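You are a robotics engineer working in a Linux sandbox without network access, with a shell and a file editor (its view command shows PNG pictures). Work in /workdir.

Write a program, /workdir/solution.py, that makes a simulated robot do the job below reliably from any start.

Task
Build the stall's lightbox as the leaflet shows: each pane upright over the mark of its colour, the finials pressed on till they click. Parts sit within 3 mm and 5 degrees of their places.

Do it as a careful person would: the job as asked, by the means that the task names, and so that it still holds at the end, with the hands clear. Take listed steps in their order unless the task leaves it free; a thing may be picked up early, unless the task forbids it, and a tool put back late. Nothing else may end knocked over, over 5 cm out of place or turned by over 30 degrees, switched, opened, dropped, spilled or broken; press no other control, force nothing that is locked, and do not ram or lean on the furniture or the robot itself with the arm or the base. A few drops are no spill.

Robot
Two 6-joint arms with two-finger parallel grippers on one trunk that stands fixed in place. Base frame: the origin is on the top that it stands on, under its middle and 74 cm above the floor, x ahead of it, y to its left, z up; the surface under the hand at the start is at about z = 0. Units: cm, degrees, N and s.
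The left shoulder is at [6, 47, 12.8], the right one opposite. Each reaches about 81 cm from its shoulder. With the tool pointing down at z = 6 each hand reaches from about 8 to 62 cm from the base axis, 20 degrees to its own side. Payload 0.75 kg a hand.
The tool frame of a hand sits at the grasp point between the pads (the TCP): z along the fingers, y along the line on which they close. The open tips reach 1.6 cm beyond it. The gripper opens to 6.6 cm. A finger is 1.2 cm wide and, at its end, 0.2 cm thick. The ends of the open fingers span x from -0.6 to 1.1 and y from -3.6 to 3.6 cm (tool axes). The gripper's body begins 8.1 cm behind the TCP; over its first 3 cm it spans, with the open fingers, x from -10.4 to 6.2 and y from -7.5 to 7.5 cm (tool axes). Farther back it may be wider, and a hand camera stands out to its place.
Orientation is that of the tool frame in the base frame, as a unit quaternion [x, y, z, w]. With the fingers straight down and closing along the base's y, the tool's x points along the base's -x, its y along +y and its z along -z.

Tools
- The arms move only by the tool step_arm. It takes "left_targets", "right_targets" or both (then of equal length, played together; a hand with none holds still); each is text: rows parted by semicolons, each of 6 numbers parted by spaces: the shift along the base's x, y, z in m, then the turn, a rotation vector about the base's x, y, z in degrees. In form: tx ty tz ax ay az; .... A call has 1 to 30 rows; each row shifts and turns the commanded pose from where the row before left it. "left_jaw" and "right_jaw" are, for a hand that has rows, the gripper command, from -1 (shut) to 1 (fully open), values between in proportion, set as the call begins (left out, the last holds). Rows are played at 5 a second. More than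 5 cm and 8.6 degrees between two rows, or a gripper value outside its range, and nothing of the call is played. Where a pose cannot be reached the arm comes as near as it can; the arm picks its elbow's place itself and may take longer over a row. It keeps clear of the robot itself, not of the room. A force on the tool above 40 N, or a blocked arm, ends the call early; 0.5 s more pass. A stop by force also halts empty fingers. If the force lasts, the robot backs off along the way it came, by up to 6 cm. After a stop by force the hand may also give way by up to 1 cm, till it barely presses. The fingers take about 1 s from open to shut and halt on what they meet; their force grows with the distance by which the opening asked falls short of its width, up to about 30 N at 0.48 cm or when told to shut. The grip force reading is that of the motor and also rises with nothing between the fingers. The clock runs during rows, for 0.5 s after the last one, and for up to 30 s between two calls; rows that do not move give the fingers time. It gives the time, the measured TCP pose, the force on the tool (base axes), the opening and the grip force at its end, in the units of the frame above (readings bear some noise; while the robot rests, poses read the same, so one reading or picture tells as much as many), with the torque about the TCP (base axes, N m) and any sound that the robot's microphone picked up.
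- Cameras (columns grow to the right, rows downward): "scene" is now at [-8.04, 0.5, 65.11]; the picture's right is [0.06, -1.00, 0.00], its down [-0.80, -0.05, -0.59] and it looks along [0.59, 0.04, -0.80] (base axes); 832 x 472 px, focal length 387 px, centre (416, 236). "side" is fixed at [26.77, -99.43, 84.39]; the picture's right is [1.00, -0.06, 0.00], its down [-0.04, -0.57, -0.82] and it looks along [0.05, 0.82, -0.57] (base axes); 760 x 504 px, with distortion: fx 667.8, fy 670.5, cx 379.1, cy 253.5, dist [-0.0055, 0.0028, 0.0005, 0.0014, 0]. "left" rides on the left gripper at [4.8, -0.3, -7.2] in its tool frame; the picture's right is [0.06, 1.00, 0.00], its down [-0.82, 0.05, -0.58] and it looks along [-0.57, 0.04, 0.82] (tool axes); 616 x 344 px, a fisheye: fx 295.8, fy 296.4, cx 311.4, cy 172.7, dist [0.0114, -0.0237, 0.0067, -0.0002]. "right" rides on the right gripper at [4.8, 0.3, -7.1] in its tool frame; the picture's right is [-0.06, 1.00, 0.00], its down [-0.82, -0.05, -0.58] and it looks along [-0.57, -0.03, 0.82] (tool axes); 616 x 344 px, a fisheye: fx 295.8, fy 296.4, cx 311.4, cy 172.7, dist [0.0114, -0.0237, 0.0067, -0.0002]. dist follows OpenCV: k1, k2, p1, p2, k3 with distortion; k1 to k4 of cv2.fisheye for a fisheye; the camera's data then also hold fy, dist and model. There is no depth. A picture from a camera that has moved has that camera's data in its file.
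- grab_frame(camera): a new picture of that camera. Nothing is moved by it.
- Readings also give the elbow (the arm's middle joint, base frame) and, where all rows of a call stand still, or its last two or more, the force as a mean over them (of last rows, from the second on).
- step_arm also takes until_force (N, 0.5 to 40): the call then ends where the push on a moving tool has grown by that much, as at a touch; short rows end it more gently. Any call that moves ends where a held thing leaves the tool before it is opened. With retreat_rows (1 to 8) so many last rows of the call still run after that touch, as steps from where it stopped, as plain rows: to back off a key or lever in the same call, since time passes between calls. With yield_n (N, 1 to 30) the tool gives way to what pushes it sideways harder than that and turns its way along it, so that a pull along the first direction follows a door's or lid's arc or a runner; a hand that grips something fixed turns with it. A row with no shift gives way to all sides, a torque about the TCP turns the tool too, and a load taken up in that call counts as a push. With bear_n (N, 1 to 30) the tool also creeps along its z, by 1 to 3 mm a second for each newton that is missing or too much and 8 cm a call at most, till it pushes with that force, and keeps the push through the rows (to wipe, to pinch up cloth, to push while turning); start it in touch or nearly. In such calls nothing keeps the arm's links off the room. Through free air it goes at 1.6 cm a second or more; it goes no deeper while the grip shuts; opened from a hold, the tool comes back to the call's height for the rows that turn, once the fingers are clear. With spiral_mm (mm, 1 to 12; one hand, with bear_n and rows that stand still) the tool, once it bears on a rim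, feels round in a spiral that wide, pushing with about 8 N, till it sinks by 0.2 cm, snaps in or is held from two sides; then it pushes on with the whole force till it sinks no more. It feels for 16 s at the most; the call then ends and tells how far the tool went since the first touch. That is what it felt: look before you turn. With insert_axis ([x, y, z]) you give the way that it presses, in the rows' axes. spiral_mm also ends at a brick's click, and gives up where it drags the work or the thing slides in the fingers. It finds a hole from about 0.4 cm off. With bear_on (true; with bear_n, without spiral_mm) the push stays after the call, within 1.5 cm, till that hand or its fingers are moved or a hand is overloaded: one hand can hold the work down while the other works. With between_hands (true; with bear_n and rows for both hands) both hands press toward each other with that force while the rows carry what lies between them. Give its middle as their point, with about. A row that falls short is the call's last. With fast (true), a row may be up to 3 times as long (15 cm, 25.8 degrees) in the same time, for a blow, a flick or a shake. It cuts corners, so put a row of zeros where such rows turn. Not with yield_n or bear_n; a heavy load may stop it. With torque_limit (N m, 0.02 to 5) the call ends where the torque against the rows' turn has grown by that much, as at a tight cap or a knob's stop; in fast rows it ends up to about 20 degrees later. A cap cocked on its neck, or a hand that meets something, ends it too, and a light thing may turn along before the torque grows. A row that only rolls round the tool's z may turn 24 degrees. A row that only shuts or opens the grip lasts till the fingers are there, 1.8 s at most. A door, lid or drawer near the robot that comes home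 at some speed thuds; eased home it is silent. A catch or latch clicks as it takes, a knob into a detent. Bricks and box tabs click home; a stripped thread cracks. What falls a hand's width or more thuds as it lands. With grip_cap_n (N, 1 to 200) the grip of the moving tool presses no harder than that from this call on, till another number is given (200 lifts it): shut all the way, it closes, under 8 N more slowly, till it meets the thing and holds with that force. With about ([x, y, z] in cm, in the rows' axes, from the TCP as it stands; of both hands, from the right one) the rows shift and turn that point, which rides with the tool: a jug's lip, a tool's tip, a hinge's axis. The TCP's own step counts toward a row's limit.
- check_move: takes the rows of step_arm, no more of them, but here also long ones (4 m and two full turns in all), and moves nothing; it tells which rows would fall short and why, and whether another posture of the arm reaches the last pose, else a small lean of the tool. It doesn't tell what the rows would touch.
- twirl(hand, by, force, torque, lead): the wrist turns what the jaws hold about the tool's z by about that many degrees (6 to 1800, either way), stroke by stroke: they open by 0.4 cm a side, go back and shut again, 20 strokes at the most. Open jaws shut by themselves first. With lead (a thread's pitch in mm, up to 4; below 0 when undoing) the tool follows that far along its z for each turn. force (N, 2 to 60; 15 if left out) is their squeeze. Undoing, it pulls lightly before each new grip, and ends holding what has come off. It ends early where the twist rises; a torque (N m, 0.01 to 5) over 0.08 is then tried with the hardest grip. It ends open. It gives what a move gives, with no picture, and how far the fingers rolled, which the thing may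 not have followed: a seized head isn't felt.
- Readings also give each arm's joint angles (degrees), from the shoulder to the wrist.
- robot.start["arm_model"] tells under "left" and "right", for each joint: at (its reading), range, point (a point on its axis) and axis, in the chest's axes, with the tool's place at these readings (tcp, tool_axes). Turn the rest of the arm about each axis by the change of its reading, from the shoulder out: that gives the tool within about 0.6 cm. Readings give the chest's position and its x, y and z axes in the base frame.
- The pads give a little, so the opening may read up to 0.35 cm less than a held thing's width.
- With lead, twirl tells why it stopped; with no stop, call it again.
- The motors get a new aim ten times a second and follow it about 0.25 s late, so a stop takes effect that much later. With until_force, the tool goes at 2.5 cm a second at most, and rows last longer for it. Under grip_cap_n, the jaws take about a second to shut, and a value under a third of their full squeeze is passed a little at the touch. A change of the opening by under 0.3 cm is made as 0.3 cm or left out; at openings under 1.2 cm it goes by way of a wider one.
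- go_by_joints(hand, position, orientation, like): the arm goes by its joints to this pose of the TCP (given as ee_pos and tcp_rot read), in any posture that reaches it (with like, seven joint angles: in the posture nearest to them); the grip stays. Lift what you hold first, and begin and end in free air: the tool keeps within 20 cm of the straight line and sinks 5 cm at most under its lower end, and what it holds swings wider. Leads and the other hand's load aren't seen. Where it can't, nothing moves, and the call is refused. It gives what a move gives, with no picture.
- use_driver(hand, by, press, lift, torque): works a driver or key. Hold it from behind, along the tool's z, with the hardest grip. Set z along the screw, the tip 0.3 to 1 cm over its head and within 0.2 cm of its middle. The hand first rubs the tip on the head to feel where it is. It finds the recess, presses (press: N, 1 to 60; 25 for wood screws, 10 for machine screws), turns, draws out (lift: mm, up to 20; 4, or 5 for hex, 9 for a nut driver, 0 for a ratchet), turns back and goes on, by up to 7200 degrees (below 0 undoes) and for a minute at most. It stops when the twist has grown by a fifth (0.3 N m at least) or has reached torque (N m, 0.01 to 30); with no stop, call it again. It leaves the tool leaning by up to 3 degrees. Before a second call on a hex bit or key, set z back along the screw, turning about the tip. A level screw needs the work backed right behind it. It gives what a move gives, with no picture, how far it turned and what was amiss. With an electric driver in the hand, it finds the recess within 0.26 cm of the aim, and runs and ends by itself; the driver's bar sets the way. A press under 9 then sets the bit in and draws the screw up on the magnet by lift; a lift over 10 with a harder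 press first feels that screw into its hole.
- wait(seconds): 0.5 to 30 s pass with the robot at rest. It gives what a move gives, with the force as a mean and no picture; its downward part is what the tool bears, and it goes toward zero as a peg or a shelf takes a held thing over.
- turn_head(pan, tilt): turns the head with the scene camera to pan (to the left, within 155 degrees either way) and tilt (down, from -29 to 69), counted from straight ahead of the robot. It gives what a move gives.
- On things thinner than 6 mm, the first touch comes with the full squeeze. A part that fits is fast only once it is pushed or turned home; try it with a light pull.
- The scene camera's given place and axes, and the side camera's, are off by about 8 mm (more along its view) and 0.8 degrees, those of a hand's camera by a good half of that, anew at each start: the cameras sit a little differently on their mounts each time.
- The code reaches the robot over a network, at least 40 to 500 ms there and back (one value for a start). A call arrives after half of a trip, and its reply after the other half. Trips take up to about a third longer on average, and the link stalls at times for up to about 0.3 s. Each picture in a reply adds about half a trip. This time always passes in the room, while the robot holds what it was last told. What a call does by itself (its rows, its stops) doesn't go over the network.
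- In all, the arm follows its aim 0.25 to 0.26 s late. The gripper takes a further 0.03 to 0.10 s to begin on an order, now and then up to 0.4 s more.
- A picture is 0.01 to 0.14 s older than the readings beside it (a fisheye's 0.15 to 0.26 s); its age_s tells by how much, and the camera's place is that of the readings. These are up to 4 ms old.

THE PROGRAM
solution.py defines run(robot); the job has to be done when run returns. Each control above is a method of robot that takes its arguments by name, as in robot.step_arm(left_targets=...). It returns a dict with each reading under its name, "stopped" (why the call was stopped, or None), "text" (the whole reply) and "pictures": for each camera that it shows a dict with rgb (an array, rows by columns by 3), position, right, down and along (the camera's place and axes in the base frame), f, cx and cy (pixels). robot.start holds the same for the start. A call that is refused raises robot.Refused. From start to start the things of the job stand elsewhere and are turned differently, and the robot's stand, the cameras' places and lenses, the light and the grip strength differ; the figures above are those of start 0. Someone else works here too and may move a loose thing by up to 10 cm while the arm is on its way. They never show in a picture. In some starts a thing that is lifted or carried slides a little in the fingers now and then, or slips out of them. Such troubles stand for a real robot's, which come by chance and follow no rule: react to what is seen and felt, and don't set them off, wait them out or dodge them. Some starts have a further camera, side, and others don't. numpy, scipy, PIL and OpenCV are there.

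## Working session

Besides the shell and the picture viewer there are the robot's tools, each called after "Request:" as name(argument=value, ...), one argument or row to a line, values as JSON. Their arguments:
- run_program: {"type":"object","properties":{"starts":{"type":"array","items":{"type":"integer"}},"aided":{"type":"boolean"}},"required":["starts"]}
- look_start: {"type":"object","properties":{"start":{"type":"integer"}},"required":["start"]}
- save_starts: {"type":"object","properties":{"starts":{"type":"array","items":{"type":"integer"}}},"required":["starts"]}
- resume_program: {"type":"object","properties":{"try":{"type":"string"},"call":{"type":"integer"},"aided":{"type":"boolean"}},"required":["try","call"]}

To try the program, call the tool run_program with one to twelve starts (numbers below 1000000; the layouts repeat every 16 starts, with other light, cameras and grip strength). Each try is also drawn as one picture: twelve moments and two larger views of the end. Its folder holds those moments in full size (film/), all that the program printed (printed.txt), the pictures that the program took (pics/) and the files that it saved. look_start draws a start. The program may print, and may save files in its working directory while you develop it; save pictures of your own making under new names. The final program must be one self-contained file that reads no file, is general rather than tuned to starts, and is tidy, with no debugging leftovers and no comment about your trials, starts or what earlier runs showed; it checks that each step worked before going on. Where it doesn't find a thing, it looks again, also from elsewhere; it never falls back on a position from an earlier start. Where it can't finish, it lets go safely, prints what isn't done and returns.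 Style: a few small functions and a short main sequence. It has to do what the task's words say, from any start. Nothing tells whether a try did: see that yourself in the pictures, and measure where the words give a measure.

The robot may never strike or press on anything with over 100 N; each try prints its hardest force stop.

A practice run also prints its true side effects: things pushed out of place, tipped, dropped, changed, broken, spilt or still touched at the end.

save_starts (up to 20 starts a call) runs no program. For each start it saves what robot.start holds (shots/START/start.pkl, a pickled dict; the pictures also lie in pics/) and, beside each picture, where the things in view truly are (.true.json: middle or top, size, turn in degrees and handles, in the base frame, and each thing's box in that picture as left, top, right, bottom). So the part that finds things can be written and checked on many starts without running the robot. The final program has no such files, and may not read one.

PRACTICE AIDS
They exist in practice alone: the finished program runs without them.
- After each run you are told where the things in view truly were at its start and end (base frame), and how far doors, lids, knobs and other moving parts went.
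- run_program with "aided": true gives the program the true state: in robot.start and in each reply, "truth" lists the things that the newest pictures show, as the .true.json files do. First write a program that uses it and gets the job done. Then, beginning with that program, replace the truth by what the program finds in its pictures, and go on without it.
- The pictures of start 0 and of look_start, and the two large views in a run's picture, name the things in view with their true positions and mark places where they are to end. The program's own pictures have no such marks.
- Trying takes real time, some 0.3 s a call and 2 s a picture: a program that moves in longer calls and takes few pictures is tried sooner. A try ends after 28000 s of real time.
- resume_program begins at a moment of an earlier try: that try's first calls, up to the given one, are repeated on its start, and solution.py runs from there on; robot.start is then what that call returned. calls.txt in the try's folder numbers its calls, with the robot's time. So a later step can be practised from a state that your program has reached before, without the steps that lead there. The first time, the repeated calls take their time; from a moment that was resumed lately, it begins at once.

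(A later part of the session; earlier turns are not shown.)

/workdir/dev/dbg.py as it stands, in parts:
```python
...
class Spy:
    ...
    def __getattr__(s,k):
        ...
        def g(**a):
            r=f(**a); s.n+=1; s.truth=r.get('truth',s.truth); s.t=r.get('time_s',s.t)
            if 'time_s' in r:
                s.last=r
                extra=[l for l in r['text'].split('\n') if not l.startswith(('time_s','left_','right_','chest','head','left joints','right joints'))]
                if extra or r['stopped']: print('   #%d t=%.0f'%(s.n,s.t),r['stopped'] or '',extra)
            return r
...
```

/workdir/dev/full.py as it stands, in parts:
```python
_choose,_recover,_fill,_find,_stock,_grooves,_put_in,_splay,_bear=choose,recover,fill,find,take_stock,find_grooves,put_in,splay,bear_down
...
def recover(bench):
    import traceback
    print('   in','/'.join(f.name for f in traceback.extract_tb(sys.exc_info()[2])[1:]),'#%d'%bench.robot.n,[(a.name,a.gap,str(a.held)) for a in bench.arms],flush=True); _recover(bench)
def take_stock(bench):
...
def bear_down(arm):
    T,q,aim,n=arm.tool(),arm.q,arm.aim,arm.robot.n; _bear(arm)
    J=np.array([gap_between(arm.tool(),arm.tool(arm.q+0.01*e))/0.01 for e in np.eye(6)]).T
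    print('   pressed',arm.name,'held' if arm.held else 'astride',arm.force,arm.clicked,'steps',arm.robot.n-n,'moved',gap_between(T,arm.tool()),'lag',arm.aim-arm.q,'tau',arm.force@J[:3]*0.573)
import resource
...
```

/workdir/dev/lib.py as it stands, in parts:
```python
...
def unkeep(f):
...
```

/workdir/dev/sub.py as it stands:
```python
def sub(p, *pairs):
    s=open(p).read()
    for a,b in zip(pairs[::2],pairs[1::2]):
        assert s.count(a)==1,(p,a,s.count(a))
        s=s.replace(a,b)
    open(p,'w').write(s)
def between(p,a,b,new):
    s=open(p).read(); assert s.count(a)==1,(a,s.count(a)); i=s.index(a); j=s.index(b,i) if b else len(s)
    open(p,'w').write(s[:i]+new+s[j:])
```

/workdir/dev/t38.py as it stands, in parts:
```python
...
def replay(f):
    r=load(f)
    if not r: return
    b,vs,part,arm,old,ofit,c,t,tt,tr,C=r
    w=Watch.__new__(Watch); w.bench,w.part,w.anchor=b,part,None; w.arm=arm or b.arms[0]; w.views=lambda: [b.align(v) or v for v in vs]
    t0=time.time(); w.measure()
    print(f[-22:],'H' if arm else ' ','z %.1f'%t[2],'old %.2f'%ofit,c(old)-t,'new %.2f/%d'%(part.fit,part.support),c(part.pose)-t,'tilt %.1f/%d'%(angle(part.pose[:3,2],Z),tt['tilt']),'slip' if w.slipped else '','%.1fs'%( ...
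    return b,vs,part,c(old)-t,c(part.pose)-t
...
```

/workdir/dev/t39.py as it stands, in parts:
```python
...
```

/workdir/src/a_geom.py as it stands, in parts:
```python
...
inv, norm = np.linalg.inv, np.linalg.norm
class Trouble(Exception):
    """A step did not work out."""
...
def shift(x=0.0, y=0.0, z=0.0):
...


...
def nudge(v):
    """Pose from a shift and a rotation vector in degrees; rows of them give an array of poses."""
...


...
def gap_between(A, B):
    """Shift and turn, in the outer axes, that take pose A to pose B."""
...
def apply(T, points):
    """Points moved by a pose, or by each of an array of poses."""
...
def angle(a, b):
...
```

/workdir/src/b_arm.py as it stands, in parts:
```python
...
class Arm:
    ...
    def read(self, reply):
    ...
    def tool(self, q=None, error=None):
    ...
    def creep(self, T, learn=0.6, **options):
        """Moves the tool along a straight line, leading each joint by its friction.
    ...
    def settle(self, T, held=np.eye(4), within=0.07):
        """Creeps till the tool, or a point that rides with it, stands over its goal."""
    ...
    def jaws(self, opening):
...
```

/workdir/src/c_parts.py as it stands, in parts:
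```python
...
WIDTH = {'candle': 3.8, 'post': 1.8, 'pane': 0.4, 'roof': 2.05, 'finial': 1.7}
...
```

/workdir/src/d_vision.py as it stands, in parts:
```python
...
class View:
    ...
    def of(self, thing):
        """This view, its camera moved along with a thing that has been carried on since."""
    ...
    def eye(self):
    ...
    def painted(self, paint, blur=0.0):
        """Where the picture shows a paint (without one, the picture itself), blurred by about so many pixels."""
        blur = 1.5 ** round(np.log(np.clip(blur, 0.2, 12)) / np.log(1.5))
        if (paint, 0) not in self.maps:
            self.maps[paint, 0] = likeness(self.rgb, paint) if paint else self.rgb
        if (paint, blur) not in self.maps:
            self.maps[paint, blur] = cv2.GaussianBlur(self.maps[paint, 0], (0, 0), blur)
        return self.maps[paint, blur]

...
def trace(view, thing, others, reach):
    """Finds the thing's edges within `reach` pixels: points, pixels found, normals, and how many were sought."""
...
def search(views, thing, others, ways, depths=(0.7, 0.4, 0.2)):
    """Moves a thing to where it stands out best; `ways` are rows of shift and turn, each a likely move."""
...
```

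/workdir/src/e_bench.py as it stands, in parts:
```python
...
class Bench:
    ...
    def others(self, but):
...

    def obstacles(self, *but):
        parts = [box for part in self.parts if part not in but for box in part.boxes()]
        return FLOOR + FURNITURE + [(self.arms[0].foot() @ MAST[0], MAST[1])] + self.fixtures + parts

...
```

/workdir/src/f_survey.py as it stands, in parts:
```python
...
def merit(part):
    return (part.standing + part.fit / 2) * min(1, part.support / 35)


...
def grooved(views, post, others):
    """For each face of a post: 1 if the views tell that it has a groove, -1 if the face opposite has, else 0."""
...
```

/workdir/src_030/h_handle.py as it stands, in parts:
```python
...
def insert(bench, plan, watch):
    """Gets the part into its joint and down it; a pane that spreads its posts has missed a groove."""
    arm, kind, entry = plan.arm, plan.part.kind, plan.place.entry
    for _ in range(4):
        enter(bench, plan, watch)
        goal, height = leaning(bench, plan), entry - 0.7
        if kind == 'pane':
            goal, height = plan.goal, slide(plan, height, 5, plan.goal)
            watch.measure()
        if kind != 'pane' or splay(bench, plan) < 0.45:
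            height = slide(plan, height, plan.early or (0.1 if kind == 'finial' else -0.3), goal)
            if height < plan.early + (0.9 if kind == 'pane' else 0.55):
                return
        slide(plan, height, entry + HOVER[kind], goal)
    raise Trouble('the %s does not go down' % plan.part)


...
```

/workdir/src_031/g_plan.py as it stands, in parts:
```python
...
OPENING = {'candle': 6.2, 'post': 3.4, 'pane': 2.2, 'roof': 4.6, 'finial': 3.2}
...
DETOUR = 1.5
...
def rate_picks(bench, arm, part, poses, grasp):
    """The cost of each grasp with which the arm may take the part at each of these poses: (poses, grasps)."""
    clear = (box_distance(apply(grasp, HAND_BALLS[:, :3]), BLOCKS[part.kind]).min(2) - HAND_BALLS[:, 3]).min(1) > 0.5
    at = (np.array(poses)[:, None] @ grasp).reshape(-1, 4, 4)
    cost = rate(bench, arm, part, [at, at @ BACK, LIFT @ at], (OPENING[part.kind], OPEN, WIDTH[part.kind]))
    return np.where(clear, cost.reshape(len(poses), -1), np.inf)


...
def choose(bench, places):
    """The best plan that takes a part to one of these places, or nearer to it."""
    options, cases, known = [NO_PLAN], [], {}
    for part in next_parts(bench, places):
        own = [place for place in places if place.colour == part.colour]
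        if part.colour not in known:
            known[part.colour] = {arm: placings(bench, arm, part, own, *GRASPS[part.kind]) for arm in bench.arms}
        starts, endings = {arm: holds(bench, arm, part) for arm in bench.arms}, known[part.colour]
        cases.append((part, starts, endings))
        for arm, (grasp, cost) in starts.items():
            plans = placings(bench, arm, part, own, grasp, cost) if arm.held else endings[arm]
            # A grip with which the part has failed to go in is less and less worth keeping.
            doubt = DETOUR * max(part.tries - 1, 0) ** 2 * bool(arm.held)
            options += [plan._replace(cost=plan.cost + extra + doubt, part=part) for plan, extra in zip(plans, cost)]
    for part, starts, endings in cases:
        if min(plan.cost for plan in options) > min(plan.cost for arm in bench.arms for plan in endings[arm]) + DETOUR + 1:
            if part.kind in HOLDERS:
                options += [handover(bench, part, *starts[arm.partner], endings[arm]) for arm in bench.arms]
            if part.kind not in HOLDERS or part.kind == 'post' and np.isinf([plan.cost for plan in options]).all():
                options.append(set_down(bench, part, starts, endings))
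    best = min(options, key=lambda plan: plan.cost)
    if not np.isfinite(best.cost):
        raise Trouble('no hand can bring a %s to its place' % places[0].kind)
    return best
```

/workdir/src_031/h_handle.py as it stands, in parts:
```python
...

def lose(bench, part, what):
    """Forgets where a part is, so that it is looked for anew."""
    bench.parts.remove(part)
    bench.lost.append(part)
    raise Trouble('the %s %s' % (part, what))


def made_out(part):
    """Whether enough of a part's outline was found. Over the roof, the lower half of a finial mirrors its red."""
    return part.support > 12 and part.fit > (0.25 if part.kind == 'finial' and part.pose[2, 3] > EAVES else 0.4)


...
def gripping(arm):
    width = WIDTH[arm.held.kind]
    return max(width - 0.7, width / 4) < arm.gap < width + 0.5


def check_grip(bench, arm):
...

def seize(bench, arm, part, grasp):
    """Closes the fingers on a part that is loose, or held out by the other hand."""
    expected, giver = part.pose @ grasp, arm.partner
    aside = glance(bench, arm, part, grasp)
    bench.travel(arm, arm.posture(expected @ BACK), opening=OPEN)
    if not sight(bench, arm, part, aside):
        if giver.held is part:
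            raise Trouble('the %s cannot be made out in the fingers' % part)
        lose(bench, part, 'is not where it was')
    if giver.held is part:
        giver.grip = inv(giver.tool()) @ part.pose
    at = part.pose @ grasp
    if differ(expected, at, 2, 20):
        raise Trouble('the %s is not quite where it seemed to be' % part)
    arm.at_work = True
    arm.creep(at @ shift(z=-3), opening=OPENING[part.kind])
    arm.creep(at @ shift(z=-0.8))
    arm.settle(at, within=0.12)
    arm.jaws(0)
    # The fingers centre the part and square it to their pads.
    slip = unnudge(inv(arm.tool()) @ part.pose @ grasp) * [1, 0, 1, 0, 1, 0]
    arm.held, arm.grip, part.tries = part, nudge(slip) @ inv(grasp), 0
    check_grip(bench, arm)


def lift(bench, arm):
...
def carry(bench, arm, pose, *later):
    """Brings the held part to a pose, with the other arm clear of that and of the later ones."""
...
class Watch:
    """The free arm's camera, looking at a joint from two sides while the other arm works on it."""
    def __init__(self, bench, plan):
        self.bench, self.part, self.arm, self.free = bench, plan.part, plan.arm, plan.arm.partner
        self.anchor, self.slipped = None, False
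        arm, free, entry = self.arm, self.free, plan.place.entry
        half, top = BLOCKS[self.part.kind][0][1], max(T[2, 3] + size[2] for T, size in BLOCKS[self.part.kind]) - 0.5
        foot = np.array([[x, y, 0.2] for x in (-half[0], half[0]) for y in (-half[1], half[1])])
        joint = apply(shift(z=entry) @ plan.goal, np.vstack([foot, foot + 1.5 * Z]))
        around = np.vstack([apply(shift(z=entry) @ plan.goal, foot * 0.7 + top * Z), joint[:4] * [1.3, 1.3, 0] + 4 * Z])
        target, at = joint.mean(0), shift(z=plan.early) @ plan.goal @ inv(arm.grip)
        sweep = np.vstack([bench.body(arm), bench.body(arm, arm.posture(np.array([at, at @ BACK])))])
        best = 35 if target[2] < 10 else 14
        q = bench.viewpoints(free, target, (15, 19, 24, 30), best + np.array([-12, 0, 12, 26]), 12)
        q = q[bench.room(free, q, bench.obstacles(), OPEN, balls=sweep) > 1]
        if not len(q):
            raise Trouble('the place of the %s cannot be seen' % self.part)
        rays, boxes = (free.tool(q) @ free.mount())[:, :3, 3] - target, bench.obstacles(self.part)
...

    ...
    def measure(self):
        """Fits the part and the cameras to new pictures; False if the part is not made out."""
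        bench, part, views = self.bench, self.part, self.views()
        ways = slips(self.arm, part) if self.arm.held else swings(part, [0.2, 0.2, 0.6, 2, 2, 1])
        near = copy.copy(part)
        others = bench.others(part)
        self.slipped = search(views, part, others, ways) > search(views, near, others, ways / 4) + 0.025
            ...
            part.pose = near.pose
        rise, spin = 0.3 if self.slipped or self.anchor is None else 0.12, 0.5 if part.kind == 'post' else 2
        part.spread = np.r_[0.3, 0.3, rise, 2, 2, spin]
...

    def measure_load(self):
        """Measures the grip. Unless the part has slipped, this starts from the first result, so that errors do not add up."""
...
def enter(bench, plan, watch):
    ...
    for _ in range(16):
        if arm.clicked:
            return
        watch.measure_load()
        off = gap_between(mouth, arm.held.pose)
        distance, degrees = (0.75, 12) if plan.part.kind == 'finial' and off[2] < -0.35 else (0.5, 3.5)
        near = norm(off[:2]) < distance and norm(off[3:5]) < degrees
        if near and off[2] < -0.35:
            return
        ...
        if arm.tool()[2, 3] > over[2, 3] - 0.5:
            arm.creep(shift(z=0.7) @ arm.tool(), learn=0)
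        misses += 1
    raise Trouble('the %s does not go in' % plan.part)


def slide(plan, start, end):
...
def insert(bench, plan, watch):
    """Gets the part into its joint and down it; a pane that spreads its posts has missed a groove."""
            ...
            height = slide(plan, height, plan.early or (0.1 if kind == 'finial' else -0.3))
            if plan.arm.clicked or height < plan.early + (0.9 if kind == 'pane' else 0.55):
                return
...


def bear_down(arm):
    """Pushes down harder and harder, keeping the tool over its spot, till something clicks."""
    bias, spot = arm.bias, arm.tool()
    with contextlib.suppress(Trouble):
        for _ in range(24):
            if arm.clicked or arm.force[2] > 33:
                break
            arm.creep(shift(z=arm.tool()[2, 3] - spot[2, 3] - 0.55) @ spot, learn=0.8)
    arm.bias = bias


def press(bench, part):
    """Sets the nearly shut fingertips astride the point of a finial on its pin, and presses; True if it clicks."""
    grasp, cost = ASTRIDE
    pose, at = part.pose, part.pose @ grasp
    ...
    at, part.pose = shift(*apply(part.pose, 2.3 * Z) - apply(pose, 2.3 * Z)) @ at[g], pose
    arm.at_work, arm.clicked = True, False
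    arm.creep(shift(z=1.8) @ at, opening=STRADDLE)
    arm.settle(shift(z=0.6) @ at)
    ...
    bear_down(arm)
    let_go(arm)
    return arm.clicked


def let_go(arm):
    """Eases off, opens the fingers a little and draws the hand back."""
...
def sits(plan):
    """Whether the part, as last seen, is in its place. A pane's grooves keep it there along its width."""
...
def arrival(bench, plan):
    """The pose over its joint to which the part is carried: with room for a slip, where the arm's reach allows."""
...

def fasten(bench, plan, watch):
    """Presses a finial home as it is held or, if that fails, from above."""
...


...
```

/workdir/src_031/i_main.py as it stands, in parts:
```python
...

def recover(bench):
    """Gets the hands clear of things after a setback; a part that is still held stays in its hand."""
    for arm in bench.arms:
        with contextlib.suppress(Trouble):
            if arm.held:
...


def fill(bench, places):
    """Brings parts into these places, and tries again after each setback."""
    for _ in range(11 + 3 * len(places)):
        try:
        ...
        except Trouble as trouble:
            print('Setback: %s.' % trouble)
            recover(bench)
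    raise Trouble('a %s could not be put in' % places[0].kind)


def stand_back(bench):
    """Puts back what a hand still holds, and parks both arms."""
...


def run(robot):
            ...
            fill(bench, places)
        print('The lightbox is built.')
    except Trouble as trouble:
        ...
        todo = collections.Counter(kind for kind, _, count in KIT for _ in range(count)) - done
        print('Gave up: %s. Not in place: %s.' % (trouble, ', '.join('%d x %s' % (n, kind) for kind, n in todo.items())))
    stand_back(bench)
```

```bash
cd /workdir; python3 - <<'E'
exec(open('/workdir/dev/sub.py').read())
sub('src/f_survey.py', "min(1, part.support / 35)", "min(1, part.support / (20 if part.kind == 'finial' else 45))")
sub('src/d_vision.py', """        if (paint, 0) not in self.maps:
""", """        if len(self.maps) > 12:
            self.maps.clear()
        if (paint, 0) not in self.maps:
""")
sub('src/g_plan.py', """    return np.where(clear, cost.reshape(len(poses), -1), np.inf)
""", """    for snag in bench.snags:
        alike = (at[:, :3, 1] @ snag[:3, 1]) ** 8 * np.maximum(at[:, :3, 2] @ snag[:3, 2], 0) ** 4
        cost += DETOUR * alike * (norm(at[:, :3, 3] - snag[:3, 3], axis=1) < 3)
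    return np.where(clear, cost.reshape(len(poses), -1), np.inf)
""",
'''    """The cost of each grasp with which the arm may take the part at each of these poses: (poses, grasps)."""
''', '''    """The cost of each grasp with which the arm may take the part at each of these poses: (poses, grasps).

    A grasp costs more for being like one that has failed.
    """
''',
"""    if not np.isfinite(best.cost):
        raise Trouble('no hand can bring a %s to its place' % places[0].kind)
""", """    if not np.isfinite(best.cost):
        if not any(arm.held for arm in bench.arms):
            bench.lose(cases[0][0], 'cannot be taken')
        raise Trouble('no hand can bring the %s to its place' % cases[0][0])
""")
sub('src/e_bench.py', """    def obstacles(self, *but):""", '''    def lose(self, part, what):
        """Forgets where a part is, so that it is looked for anew."""
        self.parts.remove(part)
        self.lost.append(part)
        raise Trouble('the %s %s' % (part, what))

    def obstacles(self, *but):''')
between('src/h_handle.py', "def lose(bench, part, what):", "def made_out", "")
s=open('src/h_handle.py').read().replace("lose(bench, ","bench.lose("); open('src/h_handle.py','w').write(s)
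sub('src/h_handle.py', """    width = WIDTH[arm.held.kind]
    return max""", """    \"\"\"Whether the opening is that of the held part; a finial may also be held by its ends.\"\"\"
    width = WIDTH[arm.held.kind] + 0.9 * arm.grip[1, 2] ** 2
    return max""",
"""    arm.at_work = True
    arm.creep(at @ shift(z=-3), opening=OPENING[part.kind])
    arm.creep(at @ shift(z=-0.8))
    arm.settle(at, within=0.12)
    arm.jaws(0)
""", """    bench.snags.append(at)
    reach_in(arm, at, OPENING[part.kind])
    arm.jaws(0)
""",
"""nudge(slip) @ inv(grasp), 0
    check_grip(bench, arm)
""", """nudge(slip) @ inv(grasp), 0
    check_grip(bench, arm)
    bench.snags.pop()
""",
"""def seize(bench""", '''def reach_in(arm, at, opening):
    """Moves the fingers round a part, in steps that are short enough to stop gently at what is in the way."""
    arm.at_work = True
    arm.creep(at @ shift(z=-3), opening=opening)
    for depth in (1.7, 0.6):
        arm.creep(at @ shift(z=-depth))
        if (inv(at) @ arm.tool())[2, 3] < -depth - 0.6:
            raise Trouble('something is in the way of the fingers')
    arm.settle(at, within=0.12)


def seize(bench''',
"        self.anchor, self.slipped = None, False\n", "        self.anchor, self.slipped, self.seen = None, False, []\n",
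"""        bench, part, views = self.bench, self.part, self.views()
""", """        self.seen = self.views()
        bench, part, views = self.bench, self.part, self.seen
""")
between('src/h_handle.py', "        near = copy.copy(part)\n", "        rise, spin", """        others, start, results = bench.others(part), part.pose, []
        for scale in (1, 0.25):
            part.pose = start
            score = search(views, part, others, ways * scale)
            results.append((part.pose, score, sum(len(trace(view.of(part), part, others, 2)[0]) for view in views)))
        far, near = results
        self.slipped = far[1] > near[1] + 0.025 and far[2] > near[2]
        part.pose = far[0] if self.slipped else near[0]
""")
sub('src/h_handle.py', """        if arm.clicked:
            return
        watch.measure_load()
        off = gap_between(mouth, arm.held.pose)
        distance, degrees = (0.75, 12) if plan.part.kind == 'finial' and off[2] < -0.35 else (0.5, 3.5)
        near = norm(off[:2]) < distance and norm(off[3:5]) < degrees
""", """        watch.measure_load()
        off = gap_between(mouth, arm.held.pose)
        near = norm(off[:2]) < 0.5 and norm(off[3:5]) < (5 if plan.part.kind == 'finial' else 3.5)
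""",
"""            arm.creep(shift(z=0.7) @ arm.tool(), learn=0)
        misses += 1
""", """            arm.creep(shift(z=0.7) @ arm.tool(), learn=0)
        elif plan.part.kind == 'finial':
            return
        misses += 1
""",
"            if plan.arm.clicked or height < plan.early", "            if height < plan.early")
between('src/h_handle.py', "def bear_down(arm):", "def press(", '''def bear_down(arm):
    """Pushes down harder and harder, keeping the tool over its spot; True if something clicks."""
    bias, spot, clicks = arm.bias, arm.tool(), arm.clicks
    with contextlib.suppress(Trouble):
        for _ in range(24):
            sunk = spot[2, 3] - arm.tool()[2, 3]
            if arm.clicks != clicks or arm.force[2] > 33 or sunk > 1.3:
                break
            arm.creep(shift(z=-sunk - 0.55) @ spot, learn=0.8)
    arm.bias = bias
    return arm.clicks > clicks


''')
sub('src/h_handle.py', ", and presses; True if it clicks.", ", and presses.",
"    arm.at_work, arm.clicked = True, False\n", "    arm.at_work = True\n",
"    let_go(arm)\n    return arm.clicked\n", "    let_go(arm)\n")
between('src/h_handle.py', "def fasten(", None, '''def fasten(plan, watch):
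    """Presses a finial home as it is held. Without a click, it must at least be seen to be on its pin."""
    if not bear_down(plan.arm):
        plan.arm.creep(plan.arm.tool(), learn=0)
        watch.measure_load()
        if not sits(plan):
            raise Trouble('the finial is not on its pin')


def release(bench, plan, watch):
    """Lets a part go in its joint, and looks whether it sits there."""
    part = plan.part
    let_go(plan.arm)
    part.pose = plan.goal
    if not (watch.measure() or watch.measure()):
        bench.lose(part, 'is not in its place')
    if not sits(plan):
        raise Trouble('the %s does not sit right' % part)
    if part.kind == 'post' and grooved(watch.seen, part, bench.others(part))[:2].min() < 0:
        part.examined = False
        raise Trouble('the grooves of the post face the wrong way')


def put_in(bench, plan):
    """Brings the held part into its place, and makes sure that it sits there."""
    part, clicks = plan.part, bench.clicks()
    part.tries += 1
    carry(bench, plan.arm, arrival(bench, plan), plan.goal)
    watch = Watch(bench, plan)
    insert(bench, plan, watch)
    if part.kind == 'finial':
        fasten(plan, watch)
    release(bench, plan, watch)
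    part.pose, part.placed, part.clicked = plan.goal, True, bench.clicks() > clicks
''')
sub('src/i_main.py', "def stand_back(bench):", '''def press_home(bench):
    """Presses finials from above till as many clicks have held; those that were not heard to click come first."""
    finials = [part for part in bench.parts if part.kind == 'finial']
    for part in 3 * [part for part in finials if not part.clicked] + 2 * finials:
        if bench.clicks() >= len(finials):
            return
        try:
            press(bench, part)
        except Trouble as trouble:
            recover(bench, trouble)
    if bench.clicks() < len(finials):
        raise Trouble('a finial does not click')


def stand_back(bench):''',
"def recover(bench):", "def recover(bench, trouble):",
'''stays in its hand."""
''', '''stays in its hand."""
    print('Setback: %s.' % trouble)
''',
"""            print('Setback: %s.' % trouble)
            recover(bench)
""", """            recover(bench, trouble)
""",
"""            fill(bench, places)
""", """            fill(bench, places)
        press_home(bench)
""",
"""print('Gave up: %s. Not in place: %s.' % (trouble, ', '.join('%d x %s' % (n, kind) for kind, n in todo.items())))""",
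"""print('Gave up: %s.' % trouble, *['Not in place: %d x %s.' % (count, kind) for kind, count in todo.items()])""")
sub('dev/full.py', "def recover(bench):", "def recover(bench,trouble):", "_recover(bench)", "_recover(bench,trouble)",
"arm.robot.n; _bear(arm)", "arm.robot.n; r=_bear(arm)", "arm.force,arm.clicked,", "arm.force,r,", "0.573)\n", "0.573); return r\n",
"        print('The lightbox is built.')", "        press_home(bench); print('The lightbox is built.')")
sub('dev/dbg.py', "if extra or r['stopped']:", "extra=[l for l in extra if not l.startswith(('stops so far','stopped in'))]\n                if extra or r['stopped']:")
E
grep -n "clicked\|lose(" src/*.py dev/dry.py | cut -c1-150; sed -i "s/w.bench,w.part,w.anchor=b,part,None/w.bench,w.part,w.anchor=b,part,np.eye(4)/" dev/t38.py; python3 dev/t38.py '031_start77/v0[78]*finial.pkl' '031_start72/v0[67]*finial.pkl' '031_start68/v06*finial.pkl' | cut -c1-150
```

```text
src/c_parts.py:54:        self.placed = self.examined = self.clicked = False
src/e_bench.py:37:    def lose(self, part, what):
src/g_plan.py:175:            bench.lose(cases[0][0], 'cannot be taken')
src/h_handle.py:59:        bench.lose(part, 'is not in the fingers')
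src/h_handle.py:86:        bench.lose(part, 'is not where it was')
src/h_handle.py:369:        bench.lose(part, 'is not in its place')
src/h_handle.py:387:    part.pose, part.placed, part.clicked = plan.goal, True, bench.clicks() > clicks
src/i_main.py:70:    for part in 3 * [part for part in finials if not part.clicked] + 2 * finials:
dev/dry.py:24:    for a in B[0].arms: a.clicked=True
tart77/v070_finial.pkl H z 22.1 old 0.76 [ 0.19 -0.06 -0.13] new 0.79/66 [ 0.19 -0.06 -0.12] tilt 1.8/2  0.6s
tart77/v071_finial.pkl H z 20.3 old 0.65 [ 0.13 -0.02 -0.12] new 0.65/54 [ 0.13 -0.01 -0.12] tilt 0.7/0  0.5s
tart77/v072_finial.pkl H z 19.0 old 0.42 [ 0.14  0.09 -0.26] new 0.42/36 [ 0.13  0.1  -0.26] tilt 0.7/1  0.4s
tart77/v076_finial.pkl H z 21.9 old 0.55 [ 0.05  0.02 -0.1 ] new 0.48/39 [ 0.09  0.05 -0.1 ] tilt 2.6/2 slip 0.4s
tart77/v077_finial.pkl H z 20.3 old 0.25 [ 0.2   0.21 -1.46] new 0.51/39 [ 0.02 -0.03 -0.09] tilt 2.0/1  0.4s
tart77/v078_finial.pkl H z 20.2 old 0.21 [ 0.25  0.28 -1.46] new 0.43/32 [ 0.    0.01 -0.11] tilt 0.6/1  0.4s
tart77/v079_finial.pkl H z 21.9 old 0.48 [ 0.05 -0.06 -0.09] new 0.50/39 [ 0.05 -0.07 -0.09] tilt 1.7/3  0.4s
tart77/v080_finial.pkl H z 20.1 old 0.45 [ 0.06 -0.02 -0.14] new 0.44/33 [ 0.06 -0.04 -0.15] tilt 1.1/2  0.4s
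tart77/v081_finial.pkl H z 19.0 old 0.18 [-0.05  0.29 -0.33] new 0.41/32 [ 0.05  0.03 -0.03] tilt 1.0/1  0.4s
tart77/v082_finial.pkl H z 18.9 old 0.18 [-0.04  0.26 -0.36] new 0.40/31 [ 0.12 -0.06 -0.12] tilt 1.3/1  0.4s
tart77/v083_finial.pkl H z 22.0 old 0.42 [ 0.08 -0.07 -0.12] new 0.38/30 [ 0.14  0.08 -0.14] tilt 1.9/3  0.4s
tart77/v084_finial.pkl H z 20.4 old 0.30 [ 0.41  0.26 -1.58] new 0.26/24 [ 0.48  0.37 -1.54] tilt 10.6/1 slip 0.4s
tart77/v085_finial.pkl H z 18.7 old 0.58 [ 0.49 -0.01 -0.75] new 0.54/26 [ 0.29 -0.03 -0.58] tilt 8.6/64 slip 0.4s
tart72/v064_finial.pkl H z 22.5 old 0.80 [ 0.03  0.14 -0.03] new 0.78/65 [-0.    0.14 -0.02] tilt 1.8/2  0.4s
tart72/v065_finial.pkl H z 20.4 old 0.60 [ 0.03  0.14 -0.06] new 0.65/55 [-0.03  0.17 -0.03] tilt 2.1/0  0.4s
tart72/v066_finial.pkl H z 18.8 old 0.45 [ 0.11  0.11 -0.09] new 0.43/32 [ 0.09  0.12 -0.1 ] tilt 0.9/2 slip 0.4s
tart72/v069_finial.pkl H z 22.6 old 0.72 [-0.03 -0.03 -0.09] new 0.76/56 [-0.03 -0.03 -0.1 ] tilt 3.0/3  0.4s
tart72/v070_finial.pkl H z 20.1 old 0.68 [-0.04 -0.02 -0.13] new 0.68/56 [-0.03 -0.05 -0.13] tilt 0.5/0  0.4s
tart72/v071_finial.pkl H z 18.9 old 0.56 [-0.02 -0.05 -0.07] new 0.48/32 [-0.05  0.02 -0.1 ] tilt 1.2/1  0.4s
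tart72/v073_finial.pkl H z 22.8 old 0.64 [ 0.21 -0.21 -0.12] new 0.59/39 [ 0.21 -0.2  -0.12] tilt 3.0/3 slip 0.4s
tart72/v074_finial.pkl H z 20.0 old 0.49 [ 0.18 -0.14 -0.13] new 0.57/39 [ 0.18 -0.16 -0.15] tilt 2.5/2  0.4s
tart72/v075_finial.pkl H z 18.9 old 0.35 [ 0.33 -0.1  -0.45] new 0.31/12 [ 0.31 -0.1  -0.33] tilt 2.9/2  0.4s
tart68/v060_finial.pkl H z 20.1 old 0.57 [-0.05  0.03 -0.03] new 0.58/44 [-0.05  0.01 -0.08] tilt 0.5/1 slip 0.4s
tart68/v061_finial.pkl H z 18.8 old 0.32 [ 0.1   0.08 -0.58] new 0.21/17 [ 0.02  0.07 -0.28] tilt 2.1/0  0.4s
tart68/v063_finial.pkl H z 22.7 old 0.74 [-0.09 -0.08 -0.09] new 0.74/58 [-0.09 -0.08 -0.09] tilt 1.3/1 slip 0.4s
tart68/v064_finial.pkl H z 20.1 old 0.61 [-0.08 -0.09 -0.14] new 0.61/48 [-0.07 -0.09 -0.14] tilt 0.6/1  0.4s
tart68/v065_finial.pkl H z 18.9 old 0.46 [-0.1  -0.02 -0.19] new 0.51/33 [-0.1  -0.01 -0.19] tilt 3.7/1  0.4s
tart68/v067_finial.pkl H z 22.5 old 0.46 [ 0.1  -0.05 -0.08] new 0.50/36 [ 0.01 -0.07 -0.08] tilt 1.2/0  0.4s
tart68/v068_finial.pkl H z 20.0 old 0.24 [ 0.2   0.25 -0.47] new 0.28/20 [ 0.22  0.35 -0.46] tilt 0.7/2 slip 0.4s
tart68/v069_finial.pkl H z 19.9 old 0.23 [ 0.08  0.52 -0.41] new 0.20/16 [ 0.06  0.52 -0.37] tilt 4.1/1 slip 0.4s
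median old [0.09 0.09 0.13] new [0.08 0.07 0.12] p90 old [0.25 0.26 0.82] new [0.22 0.21 0.38]
```

```bash
cd /workdir; python3 - <<'E'
exec(open('/workdir/dev/sub.py').read())
between('src/h_handle.py', "        others, start, results = ", "        rise, spin", """        others, start = bench.others(part), part.pose
        score, near = search(views, part, others, ways / 4), part.pose
        # Close over its pin, which is of brass too, a finial would seem to have slipped.
        over_pin = part.kind == 'finial' and self.arm.held and self.anchor is not None
        part.pose = start
        self.slipped = not over_pin and search(views, part, others, ways) > score + 0.025
        if not self.slipped:
            part.pose = near
""")
sub('dev/t38.py', "b,part,np.eye(4);", "b,part,np.eye(4) if t[2]<21 else None;")
E
python3 dev/t38.py '031_start77/v0[78]*finial.pkl' '031_start68/v0[67]*finial.pkl' | cut -c1-150 | grep -v "z 2[123]\|z 18\|z 19.0"; python3 dev/t39.py 031_start68/v068_finial.pkl 031_start77/v084_finial.pkl >/dev/null; python3 - <<'E'
import cv2,numpy as np
I=cv2.imread('/workdir/v.png'); h=I.shape[0]//2; cv2.imwrite('/workdir/v.png',cv2.resize(np.hstack([I[:h],I[h:]]),None,fx=0.75,fy=0.75,interpolation=cv2.INTER_AREA))
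E
```

```text
tart77/v071_finial.pkl H z 20.3 old 0.65 [ 0.13 -0.02 -0.12] new 0.65/54 [ 0.13 -0.01 -0.12] tilt 0.7/0  0.4s
tart77/v077_finial.pkl H z 20.3 old 0.25 [ 0.2   0.21 -1.46] new 0.51/39 [ 0.02 -0.03 -0.09] tilt 2.0/1  0.4s
tart77/v078_finial.pkl H z 20.2 old 0.21 [ 0.25  0.28 -1.46] new 0.43/32 [ 0.    0.01 -0.11] tilt 0.6/1  0.4s
tart77/v080_finial.pkl H z 20.1 old 0.45 [ 0.06 -0.02 -0.14] new 0.44/33 [ 0.06 -0.04 -0.15] tilt 1.1/2  0.4s
tart77/v084_finial.pkl H z 20.4 old 0.30 [ 0.41  0.26 -1.58] new 0.48/37 [ 0.05  0.09 -0.11] tilt 1.3/1  0.4s
tart68/v060_finial.pkl H z 20.1 old 0.57 [-0.05  0.03 -0.03] new 0.58/46 [-0.06  0.03 -0.07] tilt 0.6/1  0.4s
tart68/v064_finial.pkl H z 20.1 old 0.61 [-0.08 -0.09 -0.14] new 0.61/48 [-0.07 -0.09 -0.14] tilt 0.6/1  0.4s
tart68/v068_finial.pkl H z 20.0 old 0.24 [ 0.2   0.25 -0.47] new 0.25/18 [ 0.18  0.3  -0.41] tilt 2.3/2  0.4s
tart68/v069_finial.pkl H z 19.9 old 0.23 [ 0.08  0.52 -0.41] new 0.29/18 [ 0.19 -0.1  -0.3 ] tilt 4.7/1  0.4s
tart68/v071_finial.pkl H z 20.3 old 0.46 [ 0.02 -0.02 -0.1 ] new 0.49/38 [ 0.03 -0.03 -0.1 ] tilt 0.7/2  0.4s
median old [0.08 0.07 0.14] new [0.07 0.06 0.12] p90 old [0.23 0.27 1.24] new [0.18 0.1  0.3 ]
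```

View /workdir/v.png

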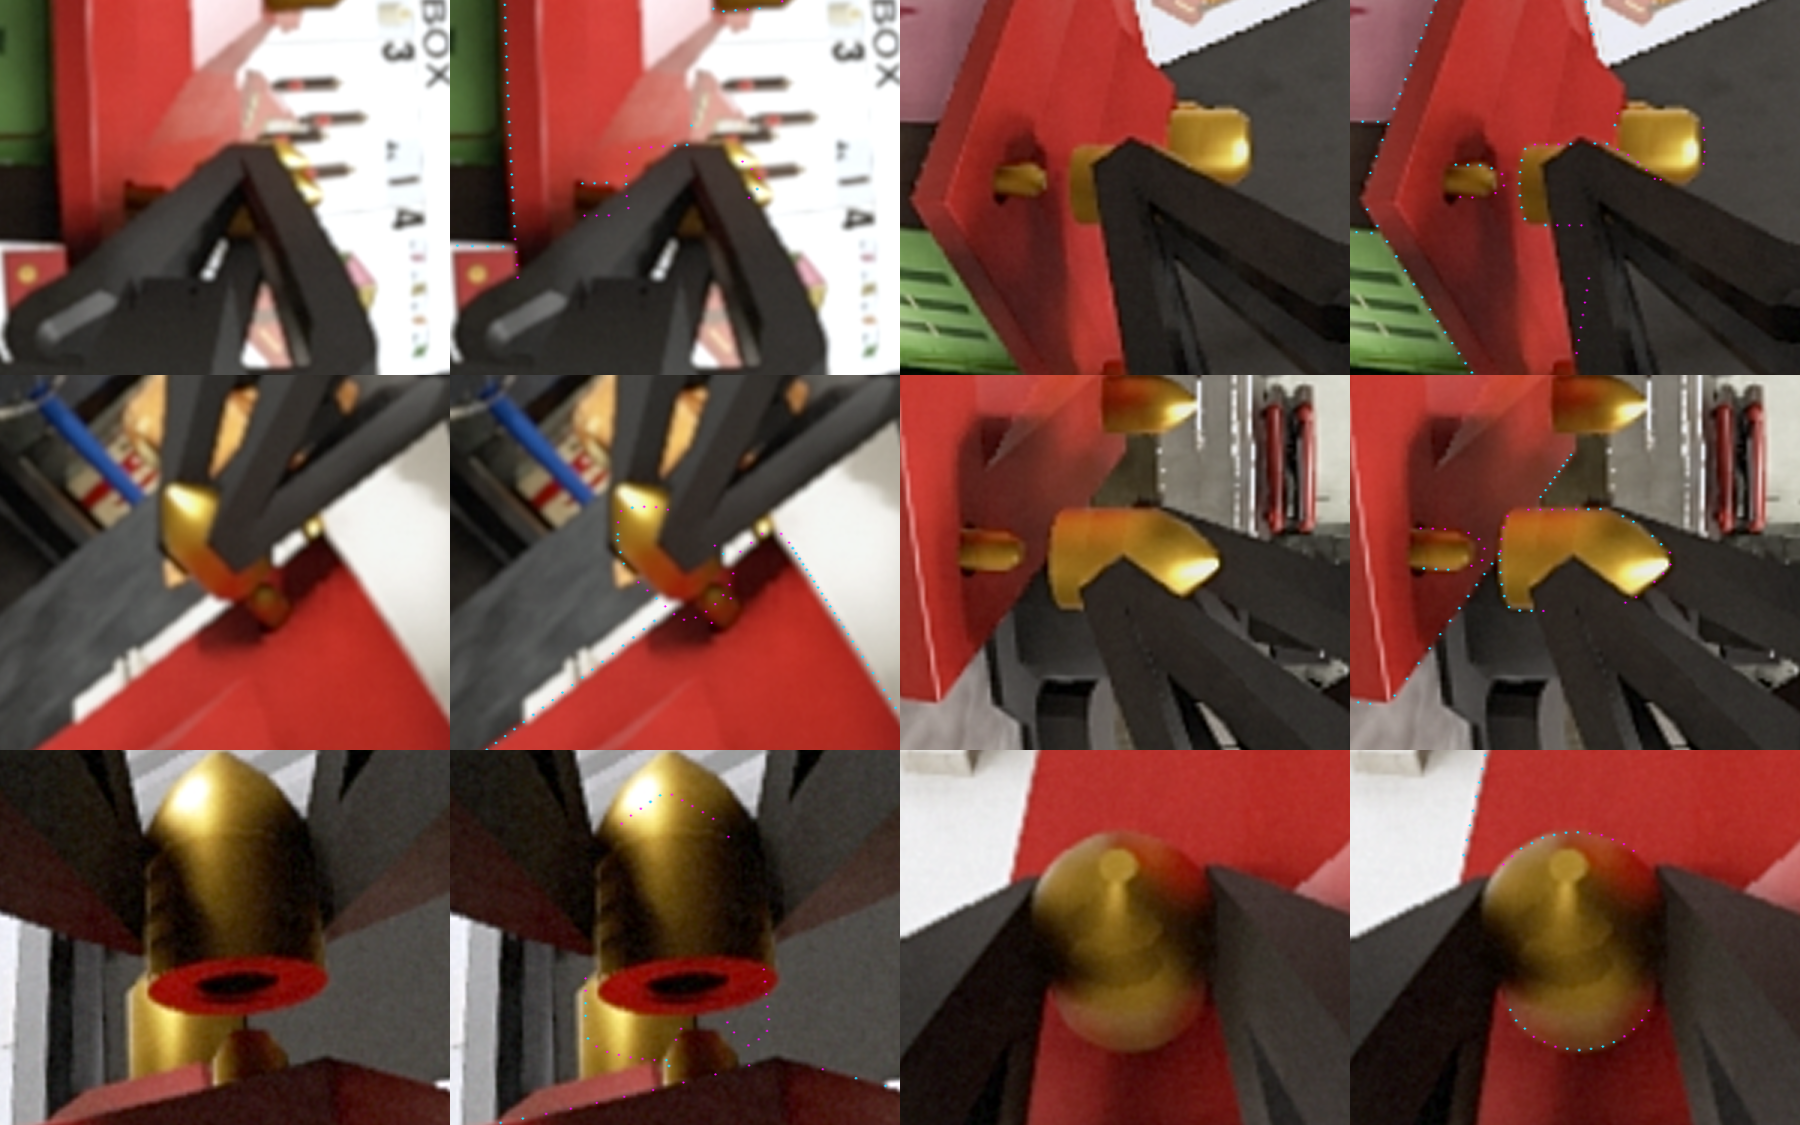

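```bash
cd /workdir; cat > /tmp/a.py <<'E'
exec(open('/workdir/dev/t38.py').read().split("if __name__")[0])
R=[]
for f in sorted(glob.glob('/workdir/runs/031*/v*finial.pkl')):
    b,tr,C,(vs,things,before)=unkeep(f)
    if len(vs)<3: continue
    part=things[1]; arm=[a for a in b.arms if a.held is part]
    if not arm: continue
    arm=arm[0]; c=lambda T: apply(T,[0,0,1.3]); K=arm.tool()@arm.grip
    t=min([t for t in tr if 'finial' in t['name']],key=lambda t:norm(np.array(t['centre'])-[C[0],C[1],0]-c(K))); tt=np.array(t['centre'])-[C[0],C[1],0]
    if 19.5<tt[2]<21: print(f[-24:],'kin',c(K)-tt,'meas',c(part.pose)-tt,'%.2f'%part.fit,'tilt %.0f'%angle(arm.tool()[:3,2],-Z)); R.append([c(K)-tt,c(part.pose)-tt])
R=np.array(R); print(np.median(norm(R[:,:,:2],axis=2),0),np.percentile(norm(R[:,:,:2],axis=2),90,axis=0))
E
python3 /tmp/a.py
```

```text
_start68/v060_finial.pkl kin [-0.14  0.01 -0.01] meas [-0.05  0.03 -0.03] 0.57 tilt 60
_start68/v064_finial.pkl kin [-0.17 -0.12 -0.11] meas [-0.08 -0.09 -0.14] 0.61 tilt 72
_start68/v068_finial.pkl kin [ 0.18  0.05 -0.09] meas [ 0.2   0.25 -0.47] 0.24 tilt 91
_start68/v069_finial.pkl kin [ 0.12 -0.04 -0.14] meas [ 0.08  0.52 -0.41] 0.23 tilt 91
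_start68/v071_finial.pkl kin [ 0.07 -0.08 -0.1 ] meas [ 0.02 -0.02 -0.1 ] 0.46 tilt 91
_start71/v059_finial.pkl kin [ 0.11 -0.02 -0.04] meas [ 0.11 -0.09 -0.02] 0.54 tilt 50
_start71/v065_finial.pkl kin [ 0.04 -0.   -0.11] meas [ 0.01  0.03 -0.13] 0.71 tilt 52
_start71/v070_finial.pkl kin [ 0.05  0.01 -0.05] meas [ 0.02 -0.01 -0.05] 0.61 tilt 59
_start71/v075_finial.pkl kin [ 0.03 -0.04 -0.07] meas [ 0.05 -0.08 -0.04] 0.69 tilt 49
_start72/v065_finial.pkl kin [-0.01  0.11 -0.08] meas [ 0.03  0.14 -0.06] 0.60 tilt 51
_start72/v070_finial.pkl kin [-0.01 -0.06 -0.15] meas [-0.04 -0.02 -0.13] 0.68 tilt 51
_start72/v074_finial.pkl kin [ 0.26 -0.25 -0.13] meas [ 0.18 -0.14 -0.13] 0.49 tilt 90
_start75/v068_finial.pkl kin [ 0.    0.03 -0.09] meas [-0.06  0.03 -0.11] 0.47 tilt 60
_start75/v073_finial.pkl kin [ 0.04 -0.04 -0.07] meas [ 0.05 -0.06 -0.08] 0.53 tilt 51
_start75/v078_finial.pkl kin [ 0.2  -0.17 -0.08] meas [ 0.15 -0.07 -0.1 ] 0.53 tilt 48
_start75/v083_finial.pkl kin [ 0.1  -0.17 -0.04] meas [ 0.05 -0.17 -0.03] 0.49 tilt 50
_start77/v061_finial.pkl kin [-0.05  0.19 -0.03] meas [-0.    0.15 -0.01] 0.49 tilt 50
_start77/v067_finial.pkl kin [ 0.03  0.18 -0.09] meas [ 0.08  0.15 -0.08] 0.67 tilt 51
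_start77/v071_finial.pkl kin [ 0.18  0.01 -0.13] meas [ 0.13 -0.02 -0.12] 0.65 tilt 70
_start77/v077_finial.pkl kin [ 0.08 -0.08 -0.1 ] meas [ 0.2   0.21 -1.46] 0.25 tilt 49
_start77/v078_finial.pkl kin [ 0.07  0.   -0.09] meas [ 0.25  0.28 -1.46] 0.21 tilt 49
_start77/v080_finial.pkl kin [ 0.04  0.   -0.14] meas [ 0.06 -0.02 -0.14] 0.45 tilt 49
_start77/v084_finial.pkl kin [ 0.12  0.03 -0.14] meas [ 0.41  0.26 -1.58] 0.30 tilt 50
[0.12 0.14] [0.21 0.36]
```

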